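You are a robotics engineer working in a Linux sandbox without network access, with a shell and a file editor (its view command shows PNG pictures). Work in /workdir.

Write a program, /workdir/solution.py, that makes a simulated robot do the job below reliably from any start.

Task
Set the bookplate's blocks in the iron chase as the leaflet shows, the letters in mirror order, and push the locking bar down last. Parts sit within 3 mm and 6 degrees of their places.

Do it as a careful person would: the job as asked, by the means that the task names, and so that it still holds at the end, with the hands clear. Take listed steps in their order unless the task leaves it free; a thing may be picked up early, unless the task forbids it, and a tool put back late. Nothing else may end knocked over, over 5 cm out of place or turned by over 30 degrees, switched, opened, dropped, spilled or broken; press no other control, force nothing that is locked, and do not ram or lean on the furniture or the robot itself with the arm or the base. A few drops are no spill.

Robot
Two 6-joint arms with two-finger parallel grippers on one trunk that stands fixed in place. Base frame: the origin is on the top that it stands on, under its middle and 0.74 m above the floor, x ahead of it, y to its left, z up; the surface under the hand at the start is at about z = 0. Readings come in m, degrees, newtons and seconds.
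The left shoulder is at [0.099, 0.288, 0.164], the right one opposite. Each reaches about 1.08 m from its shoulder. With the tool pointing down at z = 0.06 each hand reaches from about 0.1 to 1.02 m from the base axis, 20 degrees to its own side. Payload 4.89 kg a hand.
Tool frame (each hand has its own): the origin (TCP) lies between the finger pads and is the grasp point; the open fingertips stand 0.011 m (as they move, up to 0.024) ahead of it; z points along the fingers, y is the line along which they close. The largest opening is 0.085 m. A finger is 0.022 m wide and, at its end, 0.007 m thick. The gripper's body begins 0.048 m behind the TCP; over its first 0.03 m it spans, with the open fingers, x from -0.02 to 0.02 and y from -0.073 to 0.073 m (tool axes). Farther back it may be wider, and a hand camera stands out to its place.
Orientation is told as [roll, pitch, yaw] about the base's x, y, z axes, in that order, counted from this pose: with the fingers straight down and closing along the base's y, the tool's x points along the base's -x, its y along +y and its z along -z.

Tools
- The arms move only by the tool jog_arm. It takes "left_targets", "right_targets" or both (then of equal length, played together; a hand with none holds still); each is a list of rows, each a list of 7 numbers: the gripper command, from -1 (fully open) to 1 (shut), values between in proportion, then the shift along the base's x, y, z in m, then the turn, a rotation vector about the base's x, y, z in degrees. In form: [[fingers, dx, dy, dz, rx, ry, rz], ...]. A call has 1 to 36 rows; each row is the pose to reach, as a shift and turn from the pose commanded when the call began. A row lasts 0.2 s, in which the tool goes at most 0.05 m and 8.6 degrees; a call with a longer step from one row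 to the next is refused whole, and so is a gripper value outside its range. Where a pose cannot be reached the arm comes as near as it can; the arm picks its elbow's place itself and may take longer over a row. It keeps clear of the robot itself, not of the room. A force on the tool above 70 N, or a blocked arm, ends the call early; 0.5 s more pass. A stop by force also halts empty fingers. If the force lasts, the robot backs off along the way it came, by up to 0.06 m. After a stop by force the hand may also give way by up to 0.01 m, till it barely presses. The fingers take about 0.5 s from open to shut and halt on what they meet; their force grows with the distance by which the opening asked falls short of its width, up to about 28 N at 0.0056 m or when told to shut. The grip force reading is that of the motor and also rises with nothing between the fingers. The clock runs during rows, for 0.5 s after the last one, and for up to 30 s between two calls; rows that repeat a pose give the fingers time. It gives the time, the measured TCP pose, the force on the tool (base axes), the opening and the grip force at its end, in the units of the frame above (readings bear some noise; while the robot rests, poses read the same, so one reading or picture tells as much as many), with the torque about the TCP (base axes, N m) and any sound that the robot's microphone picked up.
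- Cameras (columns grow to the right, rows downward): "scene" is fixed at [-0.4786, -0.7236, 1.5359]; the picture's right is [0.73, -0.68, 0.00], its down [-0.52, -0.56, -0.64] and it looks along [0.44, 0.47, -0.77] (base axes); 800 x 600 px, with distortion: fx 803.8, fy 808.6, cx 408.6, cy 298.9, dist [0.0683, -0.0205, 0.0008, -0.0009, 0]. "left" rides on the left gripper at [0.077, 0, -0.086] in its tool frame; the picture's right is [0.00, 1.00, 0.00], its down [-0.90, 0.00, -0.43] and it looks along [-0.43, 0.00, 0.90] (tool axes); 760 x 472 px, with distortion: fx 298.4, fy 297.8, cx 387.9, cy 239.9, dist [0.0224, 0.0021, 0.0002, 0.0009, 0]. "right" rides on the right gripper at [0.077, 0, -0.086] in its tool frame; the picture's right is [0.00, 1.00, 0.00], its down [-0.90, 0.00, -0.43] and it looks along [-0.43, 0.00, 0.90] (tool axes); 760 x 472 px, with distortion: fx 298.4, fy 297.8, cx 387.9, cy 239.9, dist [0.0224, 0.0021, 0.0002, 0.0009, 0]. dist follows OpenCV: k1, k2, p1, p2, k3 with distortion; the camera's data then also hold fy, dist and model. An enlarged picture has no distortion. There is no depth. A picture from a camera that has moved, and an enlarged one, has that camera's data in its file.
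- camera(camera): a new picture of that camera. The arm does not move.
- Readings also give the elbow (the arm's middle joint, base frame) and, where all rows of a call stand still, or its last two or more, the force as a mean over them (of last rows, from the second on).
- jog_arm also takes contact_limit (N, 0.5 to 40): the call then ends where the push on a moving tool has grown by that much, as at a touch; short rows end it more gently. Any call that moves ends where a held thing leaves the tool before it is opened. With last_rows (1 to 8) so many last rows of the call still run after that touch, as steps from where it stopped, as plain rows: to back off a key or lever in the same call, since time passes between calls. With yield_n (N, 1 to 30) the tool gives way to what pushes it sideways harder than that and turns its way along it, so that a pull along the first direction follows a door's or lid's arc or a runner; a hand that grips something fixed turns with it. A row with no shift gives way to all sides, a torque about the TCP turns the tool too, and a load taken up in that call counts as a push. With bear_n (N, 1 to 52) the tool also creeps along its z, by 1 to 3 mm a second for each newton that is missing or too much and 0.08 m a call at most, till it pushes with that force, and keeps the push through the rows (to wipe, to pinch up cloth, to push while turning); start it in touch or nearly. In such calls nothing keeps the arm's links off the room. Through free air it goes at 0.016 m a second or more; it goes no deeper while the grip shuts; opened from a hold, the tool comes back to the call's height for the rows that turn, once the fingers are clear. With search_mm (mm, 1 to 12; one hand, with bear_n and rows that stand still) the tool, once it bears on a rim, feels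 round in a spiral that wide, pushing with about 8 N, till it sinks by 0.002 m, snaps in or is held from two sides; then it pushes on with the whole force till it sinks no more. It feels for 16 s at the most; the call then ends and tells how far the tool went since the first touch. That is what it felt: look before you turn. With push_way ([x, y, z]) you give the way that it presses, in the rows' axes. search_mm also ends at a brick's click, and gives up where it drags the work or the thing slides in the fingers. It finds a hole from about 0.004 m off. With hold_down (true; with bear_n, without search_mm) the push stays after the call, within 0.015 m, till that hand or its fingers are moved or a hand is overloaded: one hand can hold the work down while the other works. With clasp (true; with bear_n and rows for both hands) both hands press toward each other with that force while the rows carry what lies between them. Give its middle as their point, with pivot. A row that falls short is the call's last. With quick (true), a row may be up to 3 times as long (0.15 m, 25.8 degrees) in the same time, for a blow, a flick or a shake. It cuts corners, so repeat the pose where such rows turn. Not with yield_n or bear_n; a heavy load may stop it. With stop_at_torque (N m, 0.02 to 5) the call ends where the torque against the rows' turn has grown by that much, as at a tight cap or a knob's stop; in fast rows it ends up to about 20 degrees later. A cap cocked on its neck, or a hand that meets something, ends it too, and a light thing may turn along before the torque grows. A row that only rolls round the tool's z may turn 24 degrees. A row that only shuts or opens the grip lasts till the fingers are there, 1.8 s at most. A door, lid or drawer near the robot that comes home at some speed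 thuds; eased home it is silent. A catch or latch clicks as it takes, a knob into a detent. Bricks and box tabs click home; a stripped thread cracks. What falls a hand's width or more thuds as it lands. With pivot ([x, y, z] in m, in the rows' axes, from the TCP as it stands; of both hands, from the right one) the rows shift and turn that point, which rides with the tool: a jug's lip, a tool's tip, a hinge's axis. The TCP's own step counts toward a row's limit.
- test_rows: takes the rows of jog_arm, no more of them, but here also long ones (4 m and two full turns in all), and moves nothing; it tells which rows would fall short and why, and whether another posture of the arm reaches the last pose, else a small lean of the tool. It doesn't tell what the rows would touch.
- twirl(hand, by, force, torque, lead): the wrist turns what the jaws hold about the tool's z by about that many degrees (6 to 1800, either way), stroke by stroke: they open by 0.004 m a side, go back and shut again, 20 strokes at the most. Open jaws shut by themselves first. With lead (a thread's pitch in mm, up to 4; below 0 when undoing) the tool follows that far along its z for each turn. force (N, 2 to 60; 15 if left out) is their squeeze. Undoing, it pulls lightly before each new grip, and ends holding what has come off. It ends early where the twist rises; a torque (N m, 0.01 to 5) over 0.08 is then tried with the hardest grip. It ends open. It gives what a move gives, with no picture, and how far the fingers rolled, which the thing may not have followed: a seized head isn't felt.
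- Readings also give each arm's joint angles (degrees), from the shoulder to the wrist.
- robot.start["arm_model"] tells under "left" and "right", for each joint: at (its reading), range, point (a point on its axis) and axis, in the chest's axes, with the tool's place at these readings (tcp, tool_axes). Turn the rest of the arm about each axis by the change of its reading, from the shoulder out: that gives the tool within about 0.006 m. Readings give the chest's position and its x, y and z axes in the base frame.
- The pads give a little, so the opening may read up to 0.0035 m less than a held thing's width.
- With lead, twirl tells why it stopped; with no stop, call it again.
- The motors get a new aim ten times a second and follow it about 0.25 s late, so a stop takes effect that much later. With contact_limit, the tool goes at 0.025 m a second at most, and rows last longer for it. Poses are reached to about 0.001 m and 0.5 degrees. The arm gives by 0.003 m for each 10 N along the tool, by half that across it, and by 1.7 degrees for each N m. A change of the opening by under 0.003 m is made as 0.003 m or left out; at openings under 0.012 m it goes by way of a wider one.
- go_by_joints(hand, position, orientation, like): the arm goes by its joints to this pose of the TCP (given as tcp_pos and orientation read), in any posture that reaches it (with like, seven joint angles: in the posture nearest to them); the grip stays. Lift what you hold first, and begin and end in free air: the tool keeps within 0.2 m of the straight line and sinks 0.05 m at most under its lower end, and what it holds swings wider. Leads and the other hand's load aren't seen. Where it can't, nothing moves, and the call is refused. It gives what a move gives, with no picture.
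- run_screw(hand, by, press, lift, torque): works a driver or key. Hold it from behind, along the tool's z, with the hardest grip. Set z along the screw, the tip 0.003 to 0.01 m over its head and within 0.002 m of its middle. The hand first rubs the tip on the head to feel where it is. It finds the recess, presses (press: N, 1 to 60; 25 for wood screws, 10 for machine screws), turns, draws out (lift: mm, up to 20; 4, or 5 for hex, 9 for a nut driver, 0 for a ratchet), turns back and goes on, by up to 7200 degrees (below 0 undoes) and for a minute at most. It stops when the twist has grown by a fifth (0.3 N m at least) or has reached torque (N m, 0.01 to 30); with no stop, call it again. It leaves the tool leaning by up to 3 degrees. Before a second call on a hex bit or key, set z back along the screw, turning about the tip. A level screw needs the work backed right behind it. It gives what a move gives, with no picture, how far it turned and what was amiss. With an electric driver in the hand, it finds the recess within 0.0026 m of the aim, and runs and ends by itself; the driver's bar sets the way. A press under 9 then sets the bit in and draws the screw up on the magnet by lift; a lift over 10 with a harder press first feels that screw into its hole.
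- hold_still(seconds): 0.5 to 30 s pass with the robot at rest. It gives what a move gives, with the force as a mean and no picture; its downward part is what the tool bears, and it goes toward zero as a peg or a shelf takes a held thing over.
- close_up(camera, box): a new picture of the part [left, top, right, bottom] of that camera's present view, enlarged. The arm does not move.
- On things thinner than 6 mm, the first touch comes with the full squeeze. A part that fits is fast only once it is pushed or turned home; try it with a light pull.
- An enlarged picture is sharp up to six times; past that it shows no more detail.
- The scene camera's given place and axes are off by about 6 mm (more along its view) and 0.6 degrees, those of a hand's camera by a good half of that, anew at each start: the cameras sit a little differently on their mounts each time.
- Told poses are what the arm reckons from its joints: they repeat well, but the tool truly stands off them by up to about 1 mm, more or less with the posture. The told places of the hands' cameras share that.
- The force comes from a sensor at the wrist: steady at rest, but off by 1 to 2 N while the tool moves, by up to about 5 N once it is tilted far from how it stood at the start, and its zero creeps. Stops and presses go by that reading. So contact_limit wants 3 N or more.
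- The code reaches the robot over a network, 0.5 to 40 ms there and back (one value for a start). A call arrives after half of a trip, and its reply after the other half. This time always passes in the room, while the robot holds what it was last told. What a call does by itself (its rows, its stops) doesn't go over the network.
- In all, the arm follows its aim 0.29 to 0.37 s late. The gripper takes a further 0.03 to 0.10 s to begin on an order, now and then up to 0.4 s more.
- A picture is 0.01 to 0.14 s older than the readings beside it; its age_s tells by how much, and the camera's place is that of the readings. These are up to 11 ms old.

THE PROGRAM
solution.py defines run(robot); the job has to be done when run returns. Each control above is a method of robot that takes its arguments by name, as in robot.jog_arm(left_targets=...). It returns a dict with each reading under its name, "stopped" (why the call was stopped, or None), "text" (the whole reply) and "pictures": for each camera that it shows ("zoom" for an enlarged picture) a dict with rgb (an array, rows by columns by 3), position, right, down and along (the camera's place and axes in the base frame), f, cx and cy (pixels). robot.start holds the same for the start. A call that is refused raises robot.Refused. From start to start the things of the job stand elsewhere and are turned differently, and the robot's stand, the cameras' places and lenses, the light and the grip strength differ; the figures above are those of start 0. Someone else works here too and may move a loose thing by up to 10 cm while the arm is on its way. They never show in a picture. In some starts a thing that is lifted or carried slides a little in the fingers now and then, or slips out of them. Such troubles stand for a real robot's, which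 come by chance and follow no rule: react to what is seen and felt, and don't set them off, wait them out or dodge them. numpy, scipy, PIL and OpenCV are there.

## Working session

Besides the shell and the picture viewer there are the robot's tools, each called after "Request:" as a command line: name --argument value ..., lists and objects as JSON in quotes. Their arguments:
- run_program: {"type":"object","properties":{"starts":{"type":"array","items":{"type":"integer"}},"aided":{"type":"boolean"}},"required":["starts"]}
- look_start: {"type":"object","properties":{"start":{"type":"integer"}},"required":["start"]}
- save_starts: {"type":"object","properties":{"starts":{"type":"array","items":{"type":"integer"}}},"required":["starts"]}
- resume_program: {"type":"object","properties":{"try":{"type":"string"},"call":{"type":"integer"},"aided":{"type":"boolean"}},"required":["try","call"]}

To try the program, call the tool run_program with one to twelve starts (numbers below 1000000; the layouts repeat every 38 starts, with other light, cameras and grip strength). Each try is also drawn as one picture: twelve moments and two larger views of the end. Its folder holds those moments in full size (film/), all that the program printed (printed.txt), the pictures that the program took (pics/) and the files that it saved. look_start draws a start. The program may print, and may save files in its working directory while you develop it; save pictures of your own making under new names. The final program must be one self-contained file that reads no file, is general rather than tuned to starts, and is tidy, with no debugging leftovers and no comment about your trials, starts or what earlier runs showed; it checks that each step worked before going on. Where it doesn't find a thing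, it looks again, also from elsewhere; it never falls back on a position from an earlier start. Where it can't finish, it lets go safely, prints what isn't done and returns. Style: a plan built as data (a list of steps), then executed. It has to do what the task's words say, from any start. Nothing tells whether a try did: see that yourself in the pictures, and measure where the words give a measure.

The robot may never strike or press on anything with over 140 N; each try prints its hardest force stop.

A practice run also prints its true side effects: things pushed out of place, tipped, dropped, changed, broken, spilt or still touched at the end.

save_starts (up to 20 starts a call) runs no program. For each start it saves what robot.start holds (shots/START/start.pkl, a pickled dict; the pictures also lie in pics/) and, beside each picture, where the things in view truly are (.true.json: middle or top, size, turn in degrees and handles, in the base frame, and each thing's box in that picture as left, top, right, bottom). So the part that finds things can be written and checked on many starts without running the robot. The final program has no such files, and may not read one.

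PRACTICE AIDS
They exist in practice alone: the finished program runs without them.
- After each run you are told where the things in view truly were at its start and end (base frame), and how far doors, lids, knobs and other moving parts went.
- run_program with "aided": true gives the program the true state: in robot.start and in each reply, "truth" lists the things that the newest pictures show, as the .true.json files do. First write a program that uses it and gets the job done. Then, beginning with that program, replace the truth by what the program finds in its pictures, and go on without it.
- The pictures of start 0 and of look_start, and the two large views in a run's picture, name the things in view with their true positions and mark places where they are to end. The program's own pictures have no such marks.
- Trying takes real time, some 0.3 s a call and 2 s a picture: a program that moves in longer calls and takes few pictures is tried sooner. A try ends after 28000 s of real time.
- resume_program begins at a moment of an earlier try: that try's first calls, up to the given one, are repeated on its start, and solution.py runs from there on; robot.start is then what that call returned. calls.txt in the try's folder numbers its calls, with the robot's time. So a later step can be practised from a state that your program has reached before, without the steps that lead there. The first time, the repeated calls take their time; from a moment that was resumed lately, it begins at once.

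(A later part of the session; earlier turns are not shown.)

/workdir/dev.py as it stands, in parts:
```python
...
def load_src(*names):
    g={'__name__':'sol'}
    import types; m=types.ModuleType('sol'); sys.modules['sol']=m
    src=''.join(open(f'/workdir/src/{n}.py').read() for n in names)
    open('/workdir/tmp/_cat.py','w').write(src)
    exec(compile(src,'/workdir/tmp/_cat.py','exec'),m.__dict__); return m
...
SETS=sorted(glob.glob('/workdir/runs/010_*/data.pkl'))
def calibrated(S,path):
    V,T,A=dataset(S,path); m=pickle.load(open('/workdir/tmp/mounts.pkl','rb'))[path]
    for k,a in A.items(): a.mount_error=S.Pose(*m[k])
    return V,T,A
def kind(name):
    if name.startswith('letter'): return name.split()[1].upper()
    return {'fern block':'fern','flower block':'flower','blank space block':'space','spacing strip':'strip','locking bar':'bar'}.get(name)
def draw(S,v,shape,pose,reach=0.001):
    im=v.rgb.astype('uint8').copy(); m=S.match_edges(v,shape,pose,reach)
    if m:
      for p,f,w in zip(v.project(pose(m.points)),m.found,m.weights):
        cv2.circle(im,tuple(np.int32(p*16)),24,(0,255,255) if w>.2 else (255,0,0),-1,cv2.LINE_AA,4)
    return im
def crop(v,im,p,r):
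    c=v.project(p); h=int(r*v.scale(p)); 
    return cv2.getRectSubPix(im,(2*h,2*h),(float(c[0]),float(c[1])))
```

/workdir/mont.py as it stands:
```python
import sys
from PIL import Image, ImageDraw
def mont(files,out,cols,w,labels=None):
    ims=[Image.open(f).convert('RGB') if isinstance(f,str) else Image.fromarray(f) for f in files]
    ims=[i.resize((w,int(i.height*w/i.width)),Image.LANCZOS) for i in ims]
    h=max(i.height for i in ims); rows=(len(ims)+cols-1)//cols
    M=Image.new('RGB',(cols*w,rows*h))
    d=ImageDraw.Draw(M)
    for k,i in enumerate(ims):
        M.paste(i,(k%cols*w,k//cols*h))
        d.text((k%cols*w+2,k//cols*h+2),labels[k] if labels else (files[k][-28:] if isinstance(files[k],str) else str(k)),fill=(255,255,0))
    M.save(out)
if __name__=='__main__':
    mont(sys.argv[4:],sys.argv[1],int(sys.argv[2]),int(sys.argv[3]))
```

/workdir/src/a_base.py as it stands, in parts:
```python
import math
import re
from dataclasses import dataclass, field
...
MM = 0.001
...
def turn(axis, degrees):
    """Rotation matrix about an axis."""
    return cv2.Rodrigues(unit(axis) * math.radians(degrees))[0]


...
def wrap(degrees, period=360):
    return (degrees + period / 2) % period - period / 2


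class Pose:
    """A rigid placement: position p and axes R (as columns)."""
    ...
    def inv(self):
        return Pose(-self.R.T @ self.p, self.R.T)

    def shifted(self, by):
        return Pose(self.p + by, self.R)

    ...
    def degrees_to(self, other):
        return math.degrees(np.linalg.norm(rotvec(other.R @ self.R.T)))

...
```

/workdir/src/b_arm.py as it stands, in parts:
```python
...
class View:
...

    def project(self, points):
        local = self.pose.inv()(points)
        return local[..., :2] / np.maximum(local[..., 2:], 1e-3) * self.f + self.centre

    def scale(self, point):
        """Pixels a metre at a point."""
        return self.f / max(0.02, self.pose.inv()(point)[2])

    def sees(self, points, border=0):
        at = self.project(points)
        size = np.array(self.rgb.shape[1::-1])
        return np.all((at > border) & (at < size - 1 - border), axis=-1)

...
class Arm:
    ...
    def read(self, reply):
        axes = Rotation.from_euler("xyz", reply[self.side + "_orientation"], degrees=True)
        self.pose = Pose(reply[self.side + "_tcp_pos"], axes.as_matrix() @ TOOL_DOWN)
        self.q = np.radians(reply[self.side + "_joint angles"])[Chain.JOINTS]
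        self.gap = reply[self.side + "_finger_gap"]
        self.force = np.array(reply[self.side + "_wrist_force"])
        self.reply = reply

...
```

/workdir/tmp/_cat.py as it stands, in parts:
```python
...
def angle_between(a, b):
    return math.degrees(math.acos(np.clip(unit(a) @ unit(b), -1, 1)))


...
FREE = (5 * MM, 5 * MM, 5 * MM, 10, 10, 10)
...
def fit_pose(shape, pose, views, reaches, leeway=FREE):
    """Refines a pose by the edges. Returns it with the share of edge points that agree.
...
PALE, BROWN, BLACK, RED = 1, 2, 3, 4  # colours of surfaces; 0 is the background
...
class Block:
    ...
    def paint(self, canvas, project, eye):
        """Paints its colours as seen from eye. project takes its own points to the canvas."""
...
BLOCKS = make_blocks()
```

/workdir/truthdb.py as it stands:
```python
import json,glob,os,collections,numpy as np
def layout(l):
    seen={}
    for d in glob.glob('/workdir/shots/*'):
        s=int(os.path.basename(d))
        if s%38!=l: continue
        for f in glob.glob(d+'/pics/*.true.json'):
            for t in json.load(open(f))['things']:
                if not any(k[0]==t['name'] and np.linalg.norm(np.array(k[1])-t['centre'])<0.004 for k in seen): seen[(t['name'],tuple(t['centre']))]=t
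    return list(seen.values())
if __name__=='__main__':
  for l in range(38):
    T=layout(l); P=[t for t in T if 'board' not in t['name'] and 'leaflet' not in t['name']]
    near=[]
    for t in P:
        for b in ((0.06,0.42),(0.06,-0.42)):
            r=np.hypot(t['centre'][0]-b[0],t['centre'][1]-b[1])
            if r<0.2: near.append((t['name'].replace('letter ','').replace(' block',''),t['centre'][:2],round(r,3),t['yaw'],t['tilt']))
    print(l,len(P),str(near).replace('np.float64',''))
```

View /workdir/tmp/m.png

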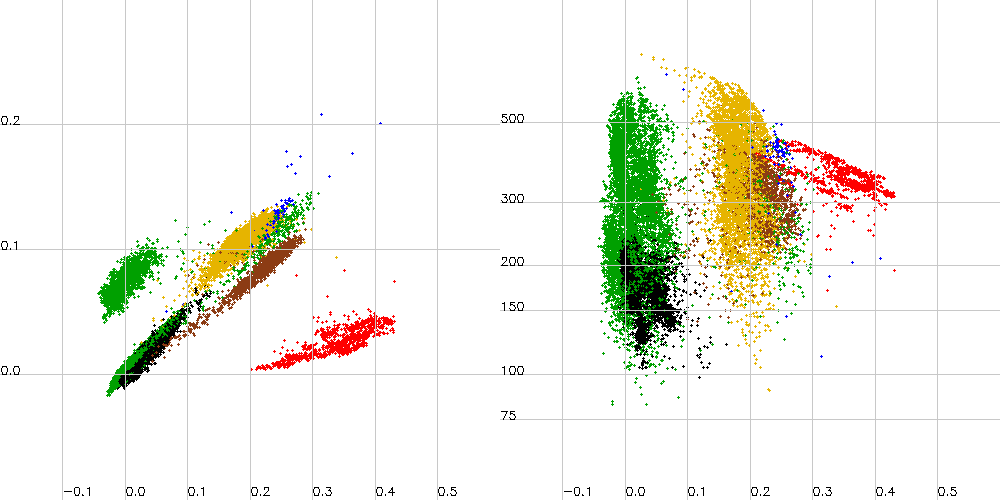

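```bash
cd /workdir && cat > src/f_find.py <<'E'


# ----------------------------------------------------------------------------------------------
# Recognising parts
# ----------------------------------------------------------------------------------------------

def ramp(values, zero, one):
    return np.clip((values - zero) / (one - zero), 0, 1)


def colour_evidence(rgb):
    """How well each pixel fits PALE, BROWN, BLACK and RED, from -1 to 1."""
    red, green, blue = np.moveaxis(cv2.GaussianBlur(rgb, (0, 0), 1.0), 2, 0)
    light = red + green + blue + 30
    warm, yellow = (red - blue) / light, (green - blue) / light
    wood = ramp(warm * (1 + 2 * ramp(light, 550, 750)), 0.07, 0.14)
    felt = ramp(yellow - 0.55 * warm, 0.02, 0.05)
    ruddy = ramp(0.46 * warm - yellow, 0.05, 0.08)
    brown = ramp(0.46 * warm - yellow, -0.005, 0.015)
    return np.dstack([wood * (2 - 1.2 * brown - 0.8 * ruddy) - 1,
                      wood * (0.9 + 1.1 * brown - 2 * ruddy) - 1,
                      (1 + ramp(light, 300, 200)) * (1 - np.maximum(wood, felt)) - 1,
                      2 * wood * ruddy - 1]).astype(np.float32)


@dataclass(eq=False)
class Part:
    """A block at a place. score is the area (mm²) of the pictures that it explains."""
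    block: Block
    pose: Pose
    score: float = 0.0
    fit: float = 0.0

    @property
    def corners(self):
        return self.pose(self.block.corners)

    @property
    def upright(self):
        return self.pose.tilt < 40

    def same_reading(self, other):
        """Whether both tell the same block, turned the same way."""
        turns = [0, 180] if self.block.two_way else [0]
        return self.block is other.block and any(
            (self.pose @ Pose(R=turn(Z, t))).degrees_to(other.pose) < 25 for t in turns)


class Patch:
    """The colour evidence of a view round a point, at a chosen pitch."""

    def __init__(self, view, centre, reach, pitch, known=()):
        zoom = 1 / (pitch * view.scale(centre))
        self.eye, self.area, half = view.pose.p, (pitch / MM) ** 2, round(reach / pitch)
        warp = np.c_[np.eye(2) * zoom, half - view.project(centre) * zoom]
        lens = np.array([[view.f, 0, view.centre[0]], [0, view.f, view.centre[1]], [0, 0, 1]])
        inverse = view.pose.inv()
        self.matrix = np.r_[warp, [Z]] @ lens @ np.c_[inverse.R, inverse.p]
        smooth = cv2.blur(view.evidence, (2 * int(0.5 / zoom) + 1,) * 2)
        self.evidence = cv2.warpAffine(smooth, warp, (2 * half + 1,) * 2)
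        for part in known:
            if view.sees(part.pose.p, -200):
                taken = self.painted(part.block, part.pose) > 0
                self.evidence[taken] = np.minimum(self.evidence[taken], 0)

    def project(self, points, pose=Pose()):
        at = points @ (self.matrix[:, :3] @ pose.R).T + self.matrix @ np.r_[pose.p, 1]
        return at[..., :2] / at[..., 2:]

    def painted(self, block, pose):
        canvas = np.zeros(self.evidence.shape[:2], np.uint8)
        block.paint(canvas, lambda points: self.project(points, pose), pose.inv()(self.eye))
        return canvas

    def score(self, block, pose):
        canvas = self.painted(block, pose)
        return self.area * sum(cv2.mean(self.evidence, np.uint8(canvas == c))[c - 1]
                               * np.count_nonzero(canvas == c) for c in block.colours)

    def scores(self, block, pose, shifts):
        """The scores for shifts of the pose, given in whole pixels."""
        margin = np.abs(shifts).max()
        canvas = self.painted(block, pose)[margin:-margin, margin:-margin]
        total = sum(cv2.matchTemplate(self.evidence[:, :, c - 1], np.float32(canvas == c), cv2.TM_CCORR)
                    for c in block.colours)
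        return self.area * total[shifts[:, 1] + margin, shifts[:, 0] + margin]


def restings(block):
    """The ways a block can lie on a level top: its axes, its middle's height, its period in yaw."""
    ups = [Z, X, Y] + ([] if block.two_way else [-X, -Y]) + ([-Z] if block.crests else [])
    for up in ups:
        height = block.top if up[2] < 0 else np.abs(up) @ block.half
        if height < 2.9 * block.half[up == 0].min() and not (block.name == "strip" and up[1]):
            axes = turn(X, 90 - 90 * up[2]) if up[2] else turn(np.cross(up, Z), 90)
            yield axes, height, 180 if not block.crests or block.two_way and up[2] else 360


def guesses(block, views, spot, play, known):
    """The best placements of a block near a spot, from a coarse search."""
    pitch = min(2.2 * MM, block.radius / 19)
    middle = np.array([spot[0], spot[1], 0.014])
    patches = [Patch(view, middle, 1.1 * block.radius + 1.3 * play + 8 * MM, pitch, known)
               for view in views]
    steps = np.arange(-play, play + 1e-6, pitch)
    offsets = np.array([(x, y, z) for x in steps for y in steps for z in (0, 4 * MM, 8 * MM)])
    shifts = [np.int32(np.round(p.project(middle + offsets) - p.project(middle))) for p in patches]
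    found = []
    for axes, height, period in restings(block):
        ring = []
        for yaw in np.linspace(0, period, round(period * block.radius / 0.32), endpoint=False):
            pose = Pose([spot[0], spot[1], height], turn(Z, yaw) @ axes)
            scores = np.mean([p.scores(block, pose, s) for p, s in zip(patches, shifts)], axis=0)
            ring.append(Part(block, pose.shifted(offsets[scores.argmax()]), scores.max()))
        found += [(part, patches) for k, part in enumerate(ring)
                  if part.score >= max(ring[k - 1].score, ring[(k + 1) % len(ring)].score)]
    return found


def climb(part, patches):
    """Shifts and tilts a part about its top for as long as its score grows."""
    def score(pose):
        return np.mean([patch.score(part.block, pose) for patch in patches])

    pose, best = part.pose, score(part.pose)
    for shift in (2 * MM, 1 * MM):
        for _ in range(5):
            before = best
            for axis in np.r_[np.eye(3), -np.eye(3)]:
                top = Z * (pose(part.block.corners)[:, 2].max() - pose.p[2])
                spin = turn(axis, math.degrees(shift / part.block.radius) * (1 if axis[2] else 2))
                for moved in (pose.shifted(axis * shift), Pose(pose.p + top - spin @ top, spin @ pose.R)):
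                    value = score(moved)
                    if value > best:
                        pose, best = moved, value
            if best == before:
                break
    return Part(part.block, pose, best)


def sharpen(part, views, known=()):
    """Fits a part to the edges, and scores it finely."""
    pose, fit = fit_pose(part.block, part.pose, views, np.array([1.5, 1, 0.7, 0.5, 0.4]) * MM)
    patches = [Patch(view, pose.p, 1.1 * part.block.radius, 0.25 * MM, known) for view in views]
    return Part(part.block, pose, np.mean([p.score(part.block, pose) for p in patches]), fit)


def recognise(views, spot, blocks, play=12 * MM, known=()):
    """The readings of what lies near a spot, the best first."""
    found = [g for block in blocks for g in guesses(block, views, spot, play, known)]
    found.sort(key=lambda guess: -guess[0].score)
    climbed = sorted((climb(*guess) for guess in found[:20]), key=lambda part: -part.score)
    return sorted((sharpen(part, views, known) for part in climbed[:8]), key=lambda part: -part.score)
E
python3 - <<'E'
import re
p='/workdir/src/b_arm.py'; s=open(p).read()
s=s.replace('''    def project(self, points):
        local = self.pose.inv()(points)''','''    @functools.cached_property
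    def evidence(self):
        return colour_evidence(self.rgb)

    def project(self, points):
        local = self.pose.inv()(points)''')
open(p,'w').write(s)
p='/workdir/src/a_base.py'; s=open(p).read()
s=s.replace('import math\n','import functools\nimport math\n'); open(p,'w').write(s)
E
cat > t_rec.py <<'E'
from dev import *
import time
cv2.setNumThreads(1)
S=load_src('a_base','b_arm','d_fit','e_shapes','f_find'); globals().update({k:v for k,v in vars(S).items() if not k.startswith('__')})
np.set_printoptions(precision=1,suppress=True,linewidth=160)
ims=[];lab=[]; rng=np.random.default_rng(0)
for p in [SETS[int(a)] for a in sys.argv[2:]]:
    V,T,A=calibrated(S,p); print(p)
    for t in T:
        k=kind(t['name'])
        if not k: continue
        vs=[v for v in V if v.tag==t['name'] and np.linalg.norm(v.target-t['centre'])<0.005]
        if len(vs)<2: print('noviews',k); continue
        c=np.array(t['centre']); big=max(t['size'])
        bl=[b for b in BLOCKS.values() if (b.radius>0.06)==(big>0.1)]
        t0=time.time(); R=recognise(vs,c+rng.uniform(-.006,.006,3),bl); b=R[0]
        o=[r for r in R if not r.same_reading(b)][:1]
        per=180 if b.block.two_way else 360
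        ok=b.block.name==k and abs(b.pose.tilt-t['tilt'])<4 and (t['tilt']>45 or abs(wrap(b.pose.yaw-t['yaw'],per))<3)
        print('  ' if ok else '!!',k,t['tilt'],'->',b.block.name,'%.0f dyaw %.1f'%(b.pose.tilt,wrap(b.pose.yaw-t['yaw'],per)),'sc %.0f fit %.2f'%(b.score,b.fit),'low %.1f'%(b.corners[:,2].min()/MM-t['foot_top_z'][0]/MM),*['| %s %.0f %.0f fit %.2f'%(r.block.name,r.pose.tilt,r.score,r.fit) for r in o],'%.1fs'%(time.time()-t0))
        if not ok:
            for v in vs: ims.append(crop(v,draw(S,v,b.block,b.pose),c,max(big*.7,.03))); lab.append(k+'->'+b.block.name)
if ims: mont(ims,sys.argv[1],6,250,lab)
E
export OMP_NUM_THREADS=1 OPENBLAS_NUM_THREADS=1; (python3 t_rec.py tmp/m.png 0 1 2 3 > tmp/o1 &  python3 t_rec.py tmp/m2.png 4 5 6 7 > tmp/o2; wait); cat tmp/o1 tmp/o2
```

```text
/workdir/runs/010_start10/data.pkl
   E 0 -> E 0 dyaw -0.4 sc 772 fit 0.67 low 1.0 | B 3 604 fit 0.42 3.5s
   X 0 -> X 0 dyaw -1.3 sc 919 fit 0.59 low 1.0 | X 0 893 fit 0.57 3.5s
   space 0 -> space 1 dyaw -0.4 sc 446 fit 0.73 low -1.4 | space 90 284 fit 0.22 3.5s
   I 20 -> I 20 dyaw -1.0 sc 483 fit 0.58 low 1.2 | I 161 299 fit 0.76 3.5s
   B 0 -> B 0 dyaw -1.0 sc 798 fit 0.59 low 0.9 | R 0 612 fit 0.38 3.6s
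   R 0 -> R 0 dyaw -0.5 sc 857 fit 0.69 low 1.3 | B 1 686 fit 0.52 3.5s
   I 0 -> I 1 dyaw -0.7 sc 696 fit 0.78 low 0.3 | L 2 521 fit 0.53 3.6s
   S 22 -> S 22 dyaw -0.8 sc 602 fit 0.40 low -0.3 | S 21 534 fit 0.30 3.5s
   fern 0 -> fern 0 dyaw -0.1 sc 2518 fit 0.72 low 1.1 | fern 174 1758 fit 0.39 3.5s
   flower 0 -> flower 0 dyaw -0.4 sc 2798 fit 0.74 low 1.0 | flower 4 2596 fit 0.35 3.6s
   flower 0 -> flower 2 dyaw -0.2 sc 2730 fit 0.56 low -0.3 | flower 7 2487 fit 0.29 3.5s
   strip 0 -> strip 1 dyaw -0.5 sc 2459 fit 0.86 low 0.4 | bar 94 -928 fit 0.61 1.1s
   bar 5 -> bar 5 dyaw -0.9 sc 3652 fit 0.88 low 0.8 | bar 73 2792 fit 0.39 1.0s
   L 0 -> L 0 dyaw -1.1 sc 717 fit 0.73 low 1.2 | I 17 498 fit 0.33 3.3s
/workdir/runs/010_start14/data.pkl
   E 0 -> E 1 dyaw -0.1 sc 751 fit 0.68 low 0.4 | B 3 588 fit 0.33 3.4s
   X 0 -> X 0 dyaw 0.1 sc 915 fit 0.54 low 2.2 | X 1 892 fit 0.53 3.3s
   space 0 -> space 1 dyaw 0.3 sc 559 fit 0.74 low -1.4 | space 93 376 fit 0.30 3.2s
   L 21 -> L 21 dyaw 0.2 sc 745 fit 0.61 low 0.6 | E 157 567 fit 0.34 3.1s
   I 24 -> I 24 dyaw 0.5 sc 528 fit 0.51 low -0.5 | I 160 278 fit 0.36 3.2s
   B 0 -> B 0 dyaw -0.3 sc 730 fit 0.63 low 0.1 | E 4 615 fit 0.28 3.2s
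   R 0 -> R 0 dyaw -0.2 sc 859 fit 0.72 low -0.3 | B 1 669 fit 0.47 3.2s
   I 0 -> I 0 dyaw 0.4 sc 577 fit 0.69 low 0.5 | L 1 364 fit 0.45 3.2s
   S 0 -> S 0 dyaw 0.2 sc 647 fit 0.56 low 1.2 | S 0 568 fit 0.45 3.3s
!! fern 13 -> fern 164 dyaw -0.7 sc 1393 fit 0.37 low -3.9 | fern 164 1392 fit 0.37 3.3s
   flower 0 -> flower 1 dyaw -0.3 sc 2742 fit 0.50 low -0.6 | flower 6 2495 fit 0.30 3.4s
   flower 0 -> flower 1 dyaw -0.3 sc 2780 fit 0.61 low 0.3 | flower 4 2580 fit 0.27 3.4s
   strip 0 -> strip 1 dyaw -0.3 sc 2201 fit 0.90 low -2.2 | bar 86 -699 fit 0.76 1.0s
   bar 4 -> bar 2 dyaw -1.0 sc 3711 fit 0.62 low 1.5 | bar 100 3167 fit 0.37 1.0s
/workdir/runs/010_start23/data.pkl
   E 0 -> E 0 dyaw -0.8 sc 645 fit 0.71 low 1.5 | B 2 489 fit 0.44 3.2s
   X 0 -> X 0 dyaw 0.3 sc 863 fit 0.63 low 0.6 | X 0 816 fit 0.60 3.1s
!! space 0 -> space 15 dyaw 1.3 sc 312 fit 0.55 low -1.7 | space 81 271 fit 0.16 3.2s
   L 0 -> L 1 dyaw -0.5 sc 733 fit 0.71 low 0.5 | I 10 530 fit 0.33 3.3s
!! I 90 -> S 99 dyaw -12.1 sc 798 fit 0.52 low -4.2 | I 88 796 fit 0.52 3.4s
   B 0 -> B 0 dyaw 0.2 sc 667 fit 0.70 low 0.5 | E 7 534 fit 0.41 3.2s
   R 0 -> R 0 dyaw -0.3 sc 854 fit 0.69 low 0.6 | B 1 682 fit 0.51 3.2s
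   I 0 -> I 1 dyaw 0.2 sc 533 fit 0.74 low 1.2 | L 1 301 fit 0.50 3.2s
   S 0 -> S 0 dyaw 0.1 sc 516 fit 0.63 low 0.4 | S 0 431 fit 0.49 3.3s
   fern 0 -> fern 0 dyaw -0.8 sc 2297 fit 0.68 low -0.3 | fern 0 1526 fit 0.43 3.3s
   flower 0 -> flower 0 dyaw -0.8 sc 2719 fit 0.73 low -0.4 | flower 5 2459 fit 0.42 3.4s
   flower 0 -> flower 0 dyaw -0.8 sc 2756 fit 0.67 low -1.0 | flower 3 2525 fit 0.34 3.4s
   strip 0 -> strip 2 dyaw -1.0 sc 2063 fit 0.73 low -1.7 | bar 2 335 fit 0.26 0.9s
   bar 4 -> bar 4 dyaw -0.4 sc 3647 fit 0.96 low -2.1 | bar 91 2968 fit 0.34 0.9s
/workdir/runs/010_start3/data.pkl
   E 0 -> E 1 dyaw 0.3 sc 700 fit 0.58 low -1.6 | B 1 565 fit 0.33 3.3s
!! X 20 -> S 95 dyaw 51.2 sc 533 fit 0.13 low -1.7 | R 97 530 fit 0.24 3.2s
   space 0 -> space 2 dyaw 0.1 sc 370 fit 0.62 low -1.9 | space 80 241 fit 0.07 3.2s
   L 0 -> L 2 dyaw -0.7 sc 752 fit 0.39 low 0.6 | I 2 606 fit 0.42 3.3s
   I 0 -> I 1 dyaw 0.2 sc 497 fit 0.59 low 0.2 | L 8 310 fit 0.26 3.2s
   B 0 -> B 2 dyaw 0.5 sc 702 fit 0.42 low -0.3 | E 4 578 fit 0.42 3.3s
   R 0 -> R 1 dyaw 0.2 sc 788 fit 0.56 low 1.1 | E 4 620 fit 0.33 3.3s
   S 0 -> S 0 dyaw -0.3 sc 610 fit 0.47 low -1.0 | S 1 541 fit 0.42 3.4s
   fern 14 -> fern 14 dyaw 0.6 sc 2834 fit 0.75 low 0.3 | fern 14 2040 fit 0.52 3.5s
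   flower 0 -> flower 0 dyaw 0.3 sc 2618 fit 0.61 low 1.3 | flower 8 2374 fit 0.23 3.4s
   flower 0 -> flower 0 dyaw 0.3 sc 2645 fit 0.72 low 1.1 | flower 4 2548 fit 0.39 3.4s
   strip 0 -> strip 0 dyaw 0.6 sc 1914 fit 0.93 low -0.5 | bar 96 -1339 fit 0.67 0.9s
   bar 90 -> bar 90 dyaw -0.0 sc 3224 fit 0.91 low 0.1 | bar 90 2772 fit 0.80 1.1s
   I 0 -> I 3 dyaw 0.4 sc 613 fit 0.52 low -3.0 | L 18 444 fit 0.33 3.3s
/workdir/runs/010_start33/data.pkl
   E 90 -> E 92 dyaw -19.6 sc 894 fit 0.60 low 0.2 | E 92 894 fit 0.65 3.3s
   X 0 -> X 0 dyaw -0.8 sc 918 fit 0.60 low 1.8 | X 1 882 fit 0.55 3.4s
   space 0 -> space 0 dyaw 0.6 sc 413 fit 0.70 low -0.2 | space 79 227 fit 0.18 3.4s
!! I 90 -> I 98 dyaw 4.0 sc 844 fit 0.52 low -0.1 | L 96 836 fit 0.46 3.6s
   B 17 -> B 17 dyaw -0.7 sc 680 fit 0.57 low 0.7 | E 20 559 fit 0.36 3.7s
   R 0 -> R 0 dyaw -0.0 sc 816 fit 0.74 low 0.5 | B 8 649 fit 0.49 3.5s
   I 0 -> I 0 dyaw -0.4 sc 564 fit 0.71 low 0.9 | L 1 333 fit 0.42 3.4s
   S 25 -> S 25 dyaw -0.2 sc 804 fit 0.52 low 0.3 | S 26 747 fit 0.40 3.5s
   fern 0 -> fern 0 dyaw -0.2 sc 2631 fit 0.74 low 0.8 | fern 0 1781 fit 0.50 3.5s
   flower 0 -> flower 0 dyaw -0.3 sc 2695 fit 0.82 low 0.2 | flower 6 2465 fit 0.33 3.5s
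   flower 0 -> flower 0 dyaw -0.1 sc 2698 fit 0.76 low 1.2 | flower 5 2493 fit 0.43 3.4s
!! strip 0 -> strip 6 dyaw -0.2 sc 2141 fit 0.63 low -1.7 | bar 81 -1082 fit 0.05 1.0s
   bar 4 -> bar 5 dyaw -0.1 sc 3589 fit 0.91 low -0.7 | bar 66 3180 fit 0.76 1.0s
   L 0 -> L 1 dyaw 0.2 sc 846 fit 0.81 low 0.4 | I 22 691 fit 0.51 3.3s
/workdir/runs/010_start34/data.pkl
   E 0 -> E 0 dyaw -1.1 sc 747 fit 0.71 low 1.2 | B 5 562 fit 0.38 3.3s
   X 0 -> X 0 dyaw -0.3 sc 849 fit 0.64 low 1.5 | X 1 832 fit 0.52 3.3s
   space 0 -> space 2 dyaw -0.7 sc 549 fit 0.72 low -0.4 | space 83 404 fit 0.32 3.2s
   L 90 -> L 93 dyaw -70.5 sc 989 fit 0.66 low -0.6 | L 96 974 fit 0.65 3.1s
   I 0 -> I 0 dyaw -0.8 sc 533 fit 0.68 low 1.0 | L 2 304 fit 0.45 3.2s
   B 0 -> B 0 dyaw -0.7 sc 797 fit 0.66 low 0.8 | E 2 676 fit 0.37 3.2s
   R 21 -> R 21 dyaw -1.0 sc 857 fit 0.66 low 0.8 | B 21 668 fit 0.31 3.2s
   I 0 -> I 1 dyaw -0.5 sc 525 fit 0.68 low 0.9 | B 2 354 fit 0.34 3.2s
   S 0 -> S 0 dyaw -1.1 sc 665 fit 0.66 low 0.5 | S 1 591 fit 0.51 3.2s
   fern 0 -> fern 0 dyaw -0.0 sc 2856 fit 0.77 low 0.8 | fern 0 1941 fit 0.55 3.3s
   flower 13 -> flower 13 dyaw -0.5 sc 2261 fit 0.69 low 0.1 | flower 17 2004 fit 0.22 3.4s
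   flower 13 -> flower 13 dyaw -0.1 sc 2650 fit 0.52 low 0.7 | flower 14 2445 fit 0.36 3.4s
   strip 0 -> strip 1 dyaw -0.3 sc 2284 fit 0.78 low -1.6 | bar 94 -924 fit 0.70 1.0s
   bar 0 -> bar 1 dyaw 0.2 sc 3653 fit 0.96 low -0.6 | bar 82 2570 fit 0.46 1.2s
/workdir/runs/010_start37/data.pkl
   E 0 -> E 1 dyaw -0.7 sc 592 fit 0.74 low 0.9 | B 2 421 fit 0.39 3.2s
   X 0 -> X 1 dyaw -0.3 sc 842 fit 0.55 low 0.4 | X 0 821 fit 0.43 3.1s
!! space 0 -> space 4 dyaw -0.0 sc 298 fit 0.59 low -2.2 | space 92 223 fit 0.09 3.2s
   L 19 -> L 19 dyaw 0.4 sc 812 fit 0.79 low 0.6 | I 19 632 fit 0.59 3.2s
   I 0 -> I 1 dyaw 0.3 sc 405 fit 0.57 low -0.1 | L 1 275 fit 0.39 3.2s
   B 90 -> B 93 dyaw -0.3 sc 900 fit 0.74 low 0.1 | R 91 893 fit 0.69 3.3s
   R 0 -> R 0 dyaw -0.1 sc 803 fit 0.76 low 0.6 | B 6 656 fit 0.50 3.2s
   S 0 -> S 0 dyaw 0.2 sc 573 fit 0.59 low 0.6 | S 0 488 fit 0.45 3.2s
!! fern 13 -> fern 168 dyaw 179.3 sc 1341 fit 0.39 low -2.4 | fern 168 1341 fit 0.39 3.3s
   flower 0 -> flower 1 dyaw -1.0 sc 2754 fit 0.68 low -0.5 | flower 7 2450 fit 0.28 3.3s
   flower 0 -> flower 1 dyaw -0.5 sc 2721 fit 0.66 low -0.9 | flower 6 2466 fit 0.36 3.4s
!! strip 0 -> strip 4 dyaw 0.0 sc 2110 fit 0.62 low -2.1 | strip 4 -1199 fit 0.08 1.0s
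   bar 5 -> bar 5 dyaw -1.2 sc 3479 fit 0.89 low -0.8 | bar 84 2633 fit 0.15 1.0s
   I 0 -> I 0 dyaw 0.2 sc 587 fit 0.86 low 0.6 | L 1 362 fit 0.52 3.2s
/workdir/runs/010_start6/data.pkl
   E 0 -> E 0 dyaw -0.2 sc 714 fit 0.75 low 0.7 | B 1 539 fit 0.45 3.3s
   X 0 -> X 0 dyaw 0.8 sc 926 fit 0.64 low 0.1 | X 0 893 fit 0.50 3.2s
   space 0 -> space 0 dyaw 1.4 sc 366 fit 0.56 low -0.2 | space 103 279 fit 0.22 3.2s
   L 21 -> L 22 dyaw 1.3 sc 818 fit 0.76 low -0.2 | I 112 507 fit 0.13 3.2s
   I 0 -> I 1 dyaw 0.3 sc 517 fit 0.73 low 0.3 | L 2 302 fit 0.36 3.2s
   B 90 -> B 93 dyaw -179.3 sc 955 fit 0.79 low -0.3 | R 176 938 fit 0.62 3.3s
   R 21 -> R 21 dyaw 0.0 sc 909 fit 0.72 low 0.2 | B 22 733 fit 0.52 3.3s
   I 0 -> I 1 dyaw -0.2 sc 541 fit 0.72 low 0.7 | L 1 366 fit 0.48 3.3s
   S 0 -> S 0 dyaw 0.6 sc 613 fit 0.74 low 0.5 | S 0 528 fit 0.60 3.4s
   fern 0 -> fern 0 dyaw 0.3 sc 2772 fit 0.64 low 1.0 | fern 1 1895 fit 0.46 3.5s
   flower 0 -> flower 0 dyaw 0.5 sc 2772 fit 0.76 low 0.6 | flower 4 2544 fit 0.37 3.4s
   flower 12 -> flower 13 dyaw -0.4 sc 2035 fit 0.57 low 0.4 | flower 9 1807 fit 0.24 3.4s
!! strip 0 -> strip 5 dyaw 0.2 sc 1928 fit 0.60 low -3.4 | bar 93 -968 fit 0.16 1.0s
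   bar 4 -> bar 4 dyaw -0.3 sc 3665 fit 0.87 low -0.3 | bar 87 2552 fit 0.27 1.0s
```

```bash
cd /workdir && python3 mont.py tmp/m3.png 1 1500 tmp/m.png tmp/m2.png
```

```text
(no output)
```

View /workdir/tmp/m3.png

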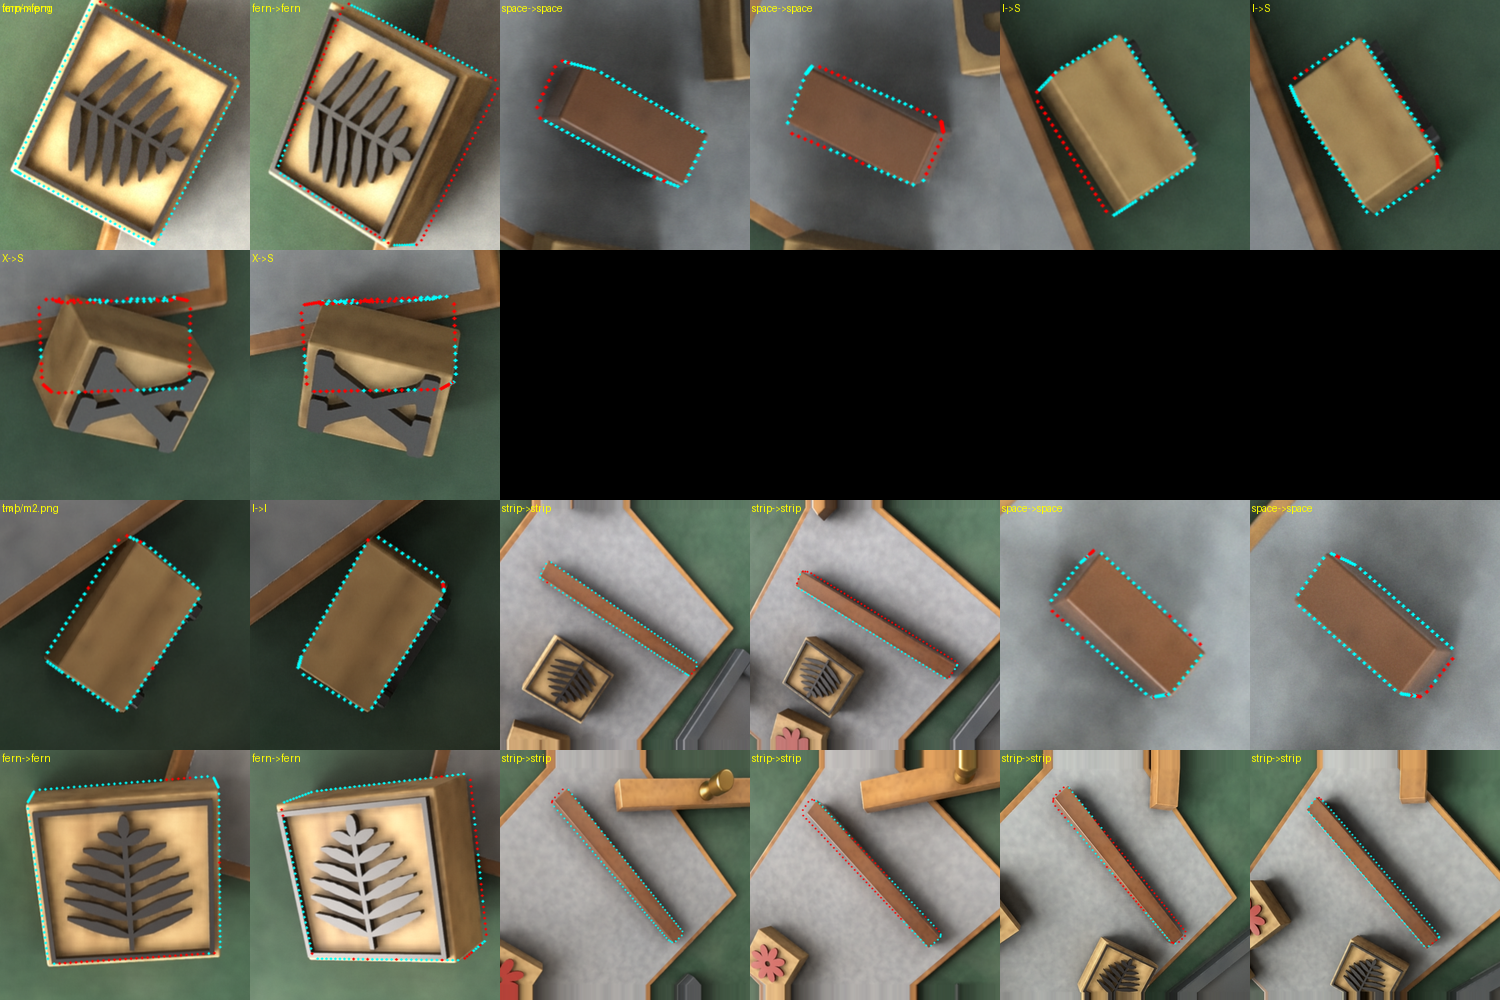

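```bash
cd /workdir && python3 - <<'E'
p='/workdir/src/f_find.py'; s=open(p).read()
a=s.index('    def score(self, block, pose):'); 
s=s[:a]+'''    def score(self, block, pose):
        canvas = self.painted(block, pose)
        return self.area * sum(self.evidence[:, :, c - 1][canvas == c].sum() for c in block.colours)

    def scores(self, block, poses, shifts):
        """A table of scores for several poses, each moved by several shifts in whole pixels."""
        margin = np.abs(shifts).max()
        canvases = np.array([self.painted(block, pose)[margin:-margin, margin:-margin] for pose in poses])
        total = 0
        for c in block.colours:
            windows = np.lib.stride_tricks.sliding_window_view(self.evidence[:, :, c - 1], canvases.shape[1:])
            used = np.any(canvases == c, axis=0)
            windows = windows[shifts[:, 1] + margin, shifts[:, 0] + margin][:, used]
            total = total + np.float32(canvases[:, used] == c) @ windows.T
        return self.area * total


def restings(block):
    """The ways a block may lie: its axes, the height of its middle, and its period in yaw."""
    ups = [Z, X, Y] + ([] if block.two_way else [-X, -Y]) + ([-Z] if block.crests else [])
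    for up in ups:
        height = block.top if up[2] < 0 else np.abs(up) @ block.half
        if height < 2.9 * block.half[up == 0].min() and not (block.name == "strip" and up[1]):
            axes = turn(X, 90 - 90 * up[2]) if up[2] else turn(np.cross(up, Z), 90)
            yield axes, height, 180 if not block.crests or block.two_way and up[2] else 360
    if block.rims:
        for axis in [X, Y] + ([] if block.two_way else [-X, -Y]):
            yield turn(axis, min(20, 0.55 / block.radius)), block.half[2], 360


def guesses(block, views, spot, play, known):
    """The best placements of a block near a spot, from a coarse search."""
    pitch = min(2.2 * MM, block.radius / 19)
    middle = np.array([spot[0], spot[1], 0.014])
    patches = [Patch(view, middle, 1.1 * block.radius + 1.3 * play + 8 * MM, pitch, known)
               for view in views]
    steps = np.arange(-play, play + 1e-6, pitch)
    offsets = np.array([(x, y, z) for x in steps for y in steps for z in (0, 4 * MM, 8 * MM)])
    rings = [[Pose([spot[0], spot[1], height], turn(Z, yaw) @ axes)
              for yaw in np.linspace(0, period, round(period * block.radius / 0.32), endpoint=False)]
             for axes, height, period in restings(block)]
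    table = np.mean([patch.scores(block, sum(rings, []), np.int32(np.round(
        patch.project(middle + offsets) - patch.project(middle)))) for patch in patches], axis=0)
    found = []
    for ring, rows in zip(rings, np.split(table, np.cumsum([len(ring) for ring in rings]))):
        best = rows.max(axis=1)
        for k in np.flatnonzero((best >= np.roll(best, 1)) & (best >= np.roll(best, -1))):
            found.append((Part(block, ring[k].shifted(offsets[rows[k].argmax()]), best[k]), patches))
    return found


def climb(part, patches):
    """Shifts and tilts a part about its top for as long as its score grows."""
    def score(pose):
        return np.mean([patch.score(part.block, pose) for patch in patches])

    pose, best = part.pose, score(part.pose)
    for shift in (1.5 * MM, 0.8 * MM):
        for _ in range(4):
            before = best
            for axis in np.r_[np.eye(3), -np.eye(3)]:
                top = Z * (pose(part.block.corners)[:, 2].max() - pose.p[2])
                spin = turn(axis, math.degrees(shift / part.block.radius) * (1 if axis[2] else 2))
                for moved in (pose.shifted(axis * shift), Pose(pose.p + top - spin @ top, spin @ pose.R)):
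                    value = score(moved)
                    if value > best:
                        pose, best = moved, value
            if best == before:
                break
    return Part(part.block, pose, best)


def fitted(block, pose, views, known, leeway=FREE):
    """Fits a block to the edges, and scores it finely."""
    pose, fit = fit_pose(block, pose, views, np.array([1.5, 1, 0.7, 0.5, 0.4]) * MM, leeway)
    patches = [Patch(view, pose.p, 1.1 * block.radius, block.radius / 100, known) for view in views]
    return Part(block, pose, np.mean([patch.score(block, pose) for patch in patches]), fit)


def levelled(part):
    """The nearest pose in which the part lies flat on the table or on a board."""
    axis = np.abs(part.pose.R[2]).argmax()
    up = part.pose.R[:, axis] * np.sign(part.pose.R[2, axis])
    spin = turn(np.cross(up, Z) + 1e-9, angle_between(up, Z))
    top = part.pose.p + up * part.block.half[axis]
    foot = 0 if top[2] - 2 * part.block.half[axis] < BOARD_HEIGHT / 2 else BOARD_HEIGHT
    return Pose([*top[:2], foot + part.block.half[axis]], spin @ part.pose.R)


def sharpen(part, views, known=()):
    """The part fitted to the edges: flat, unless a tilt explains the pictures clearly better."""
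    free = fitted(part.block, part.pose, views, known)
    pose = levelled(free)
    leeway = np.r_[np.where(np.abs(pose.R[2]) > 0.5, 0.3 * MM, 10 * MM), np.where(np.abs(pose.R[2]) > 0.5, 10, 0.01)]
    flat = fitted(part.block, pose, views, known, leeway)
    flat.flat = True
    flat.ratio = free.ratio = flat.score / free.score
    return flat if flat.score > free.score * (0.9 if part.block.colour == BROWN else 0.97) else free


def distinct(parts, count):
    """The best few of (part, ...) entries, without repeats of one reading."""
    kept = []
    for entry in sorted(parts, key=lambda entry: -entry[0].score):
        if len(kept) < count and not any(entry[0].same_reading(other[0]) for other in kept):
            kept.append(entry)
    return kept


def recognise(views, spot, blocks, play=12 * MM, known=()):
    """The readings of what lies near a spot, the best first."""
    found = [g for block in blocks for g in guesses(block, views, spot, play, known)]
    found = (distinct([g for g in found if g[0].upright], 8)
             + distinct([g for g in found if not g[0].upright], 5))
    climbed = distinct([(climb(*guess),) for guess in found], 6)
    return sorted((sharpen(part, views, known) for part, in climbed), key=lambda part: -part.score)
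'''
s=s.replace("    fit: float = 0.0\n","    fit: float = 0.0\n    flat: bool = False\n")
s=s.replace("def ramp(values","BOARD_HEIGHT = 8 * MM\n\n\ndef ramp(values")
open(p,'w').write(s)
p='/workdir/t_rec.py'; s=open(p).read()
s=s.replace("        print('  ' if ok else '!!',k,","        if not ok or b.flat!=(t['tilt']%90==0) or abs(b.ratio-.96)<.02 or t['tilt']: print('  ' if ok else '!!',b.flat,'%.3f'%b.ratio,k,")
open(p,'w').write(s)
E
export OMP_NUM_THREADS=1 OPENBLAS_NUM_THREADS=1; (python3 t_rec.py tmp/m.png 0 1 2 3 > tmp/o1 &  python3 t_rec.py tmp/m2.png 4 5 6 7 > tmp/o2; wait); cat tmp/o1 tmp/o2
```

```text
/workdir/runs/010_start10/data.pkl
   False 0.561 I 20 -> I 20 dyaw -1.0 sc 487 fit 0.56 low 1.1 | I 161 301 fit 0.71 1.2s
   False 0.590 S 22 -> S 22 dyaw -0.8 sc 606 fit 0.41 low -0.3 | S 22 544 fit 0.40 1.3s
   False 0.928 bar 5 -> bar 5 dyaw -0.9 sc 3702 fit 0.85 low 0.9 | bar 74 2819 fit 0.23 0.6s
/workdir/runs/010_start14/data.pkl
   True 0.977 space 0 -> space 0 dyaw 1.1 sc 548 fit 0.62 low -0.2 | space 90 373 fit 0.21 1.2s
   False 0.657 L 21 -> L 21 dyaw 0.1 sc 748 fit 0.59 low 0.5 | I 27 600 fit 0.23 1.3s
   False 0.387 I 24 -> I 25 dyaw 0.5 sc 542 fit 0.57 low -0.8 | L 25 365 fit 0.31 1.3s
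   False 0.628 fern 13 -> fern 14 dyaw -0.3 sc 1743 fit 0.52 low 0.8 | fern 180 1375 fit 0.27 1.4s
   True 0.978 strip 0 -> strip 0 dyaw -0.1 sc 2121 fit 0.84 low -0.4 | bar 94 -716 fit 0.74 0.6s
   False 0.956 bar 4 -> bar 5 dyaw 0.1 sc 3705 fit 0.84 low 0.1 | bar 90 2943 fit 0.35 0.6s
/workdir/runs/010_start23/data.pkl
!! False 0.890 I 90 -> L 98 dyaw 167.8 sc 796 fit 0.52 low -5.8 | S 99 794 fit 0.53 1.3s
   True 1.006 bar 4 -> bar 0 dyaw -1.4 sc 3636 fit 0.51 low 0.1 | bar 81 3139 fit 0.26 0.7s
/workdir/runs/010_start3/data.pkl
   False 0.415 X 20 -> X 20 dyaw -1.0 sc 704 fit 0.42 low -1.5 | X 21 700 fit 0.39 1.7s
   True 0.967 space 0 -> space 0 dyaw 0.1 sc 358 fit 0.50 low 0.1 | space 90 222 fit 0.06 1.7s
   True 0.975 L 0 -> L 0 dyaw -0.7 sc 738 fit 0.46 low -0.4 | I 0 615 fit 0.38 1.7s
   False 0.680 fern 14 -> fern 14 dyaw 0.6 sc 2789 fit 0.75 low 0.3 | fern 14 1996 fit 0.52 1.9s
   True 0.997 bar 90 -> bar 90 dyaw -0.0 sc 3159 fit 0.89 low 0.3 | bar 90 2740 fit 0.87 0.8s
   True 0.977 I 0 -> I 0 dyaw 0.2 sc 598 fit 0.56 low -0.0 | L 16 464 fit 0.33 1.7s
/workdir/runs/010_start33/data.pkl
   True 0.989 E 90 -> E 90 dyaw -84.1 sc 886 fit 0.58 low 0.1 | E 90 878 fit 0.52 1.3s
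   True 0.975 X 0 -> X 0 dyaw -0.3 sc 897 fit 0.56 low 0.9 | X 0 871 fit 0.48 1.3s
!! False 0.894 I 90 -> L 96 dyaw 7.9 sc 833 fit 0.46 low -5.6 | I 90 833 fit 0.53 1.2s
   False 0.657 B 17 -> B 19 dyaw -0.7 sc 679 fit 0.54 low 0.9 | E 18 514 fit 0.28 1.3s
   False 0.471 S 25 -> S 25 dyaw -0.1 sc 806 fit 0.55 low 0.2 | S 26 745 fit 0.41 1.3s
   False 0.873 bar 4 -> bar 5 dyaw -0.1 sc 3539 fit 0.91 low -0.7 | bar 111 3313 fit 0.38 0.6s
/workdir/runs/010_start34/data.pkl
   True 0.992 L 90 -> L 90 dyaw -131.5 sc 982 fit 0.68 low -0.2 | S 166 924 fit 0.38 1.3s
   False 0.513 R 21 -> R 21 dyaw -1.0 sc 861 fit 0.65 low 0.8 | R 21 698 fit 0.51 1.3s
   False 0.812 flower 13 -> flower 13 dyaw -0.5 sc 2248 fit 0.69 low 0.1 | flower 21 1758 fit 0.19 1.4s
   False 0.848 flower 13 -> flower 13 dyaw -0.1 sc 2643 fit 0.54 low 0.7 | flower 14 2442 fit 0.35 1.4s
   True 0.972 strip 0 -> strip 0 dyaw -0.1 sc 2168 fit 0.86 low 0.0 | bar 86 -1063 fit 0.67 0.6s
/workdir/runs/010_start37/data.pkl
   True 0.977 space 0 -> space 0 dyaw -0.2 sc 288 fit 0.55 low -0.0 | space 90 222 fit 0.11 1.2s
   False 0.678 L 19 -> L 19 dyaw 0.4 sc 817 fit 0.80 low 0.6 | I 19 626 fit 0.59 1.4s
!! True 0.998 B 90 -> R 90 dyaw 93.3 sc 890 fit 0.58 low -0.2 | L 96 871 fit 0.68 1.3s
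   False 0.699 fern 13 -> fern 13 dyaw -0.6 sc 1813 fit 0.46 low 1.6 | fern 177 1279 fit 0.44 1.7s
!! True 0.982 bar 5 -> bar 0 dyaw -1.2 sc 3435 fit 0.41 low 0.1 | bar 105 2816 fit 0.44 0.8s
/workdir/runs/010_start6/data.pkl
   False 0.556 L 21 -> L 22 dyaw 1.3 sc 822 fit 0.75 low -0.1 | I 33 630 fit 0.18 1.7s
!! False 0.956 B 90 -> E 94 dyaw 3.7 sc 946 fit 0.58 low 1.1 | B 90 940 fit 0.65 1.6s
   False 0.571 R 21 -> R 21 dyaw 0.4 sc 911 fit 0.68 low 0.3 | B 27 752 fit 0.42 1.6s
   False 0.767 flower 12 -> flower 13 dyaw -0.4 sc 2030 fit 0.56 low 0.3 | flower 9 1821 fit 0.29 1.7s
   False 0.892 bar 4 -> bar 4 dyaw -0.3 sc 3652 fit 0.87 low -0.3 | bar 90 2657 fit 0.12 0.7s
```

```bash
cd /workdir && python3 mont.py tmp/m.png 4 400 shots/{0,5,9,13,17,21,26,31}/pics/000_scene.png; python3 - <<'E'
from truthdb import *
import numpy as np,collections
D=collections.defaultdict(list)
for l in range(38):
    for t in layout(l):
        if any(w in t['name'] for w in('board','leaflet','chase','duster')) : D[t['name']].append(t['centre']+[t.get('yaw',0)]+t.get('size',[0,0,0]))
        elif 'block' not in t['name'] and t['name'] not in('spacing strip','locking bar'): print(l,t['name'],t['centre'])
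np.set_printoptions(precision=3,suppress=True)
for k,v in D.items(): print(k,len(v),np.min(v,0),np.max(v,0))
E
ls runs runs/*/ | head -60
```

```text
iron chase 38 [   0.199   -0.07     0.009 -174.       0.19     0.153    0.017] [  0.377   0.105   0.009 175.      0.19    0.153   0.017]
bookplate leaflet 38 [  0.554  -0.113   0.133 -96.      0.42    0.193   0.265] [  0.623   0.106   0.133 -83.      0.42    0.193   0.265]
block board 20 [  0.275  -0.282   0.004 -92.      0.2     0.26    0.008] [  0.335  -0.183   0.004 -85.      0.2     0.26    0.008]
type board 15 [  0.283   0.18    0.004 -93.      0.2     0.24    0.008] [  0.338   0.282   0.004 -87.      0.2     0.24    0.008]
runs:
002_start1
004_start1
005_start1
007_start17
008_start17
009_start20
010_start10
010_start14
010_start23
010_start3
010_start33
010_start34
010_start37
010_start6
011_start1

runs/002_start1/:
pics

runs/004_start1/:
calls.txt
film
film.png
pics
printed.txt
solution.py

runs/005_start1/:
calls.txt
film
film.png
pics
printed.txt
solution.py

runs/007_start17/:
calls.txt
film
film.png
pics
printed.txt
solution.py

runs/008_start17/:
calls.txt
film
film.png
pics
printed.txt
solution.py

runs/009_start20/:
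calls.txt
film
film.png
pics
printed.txt
solution.py
```

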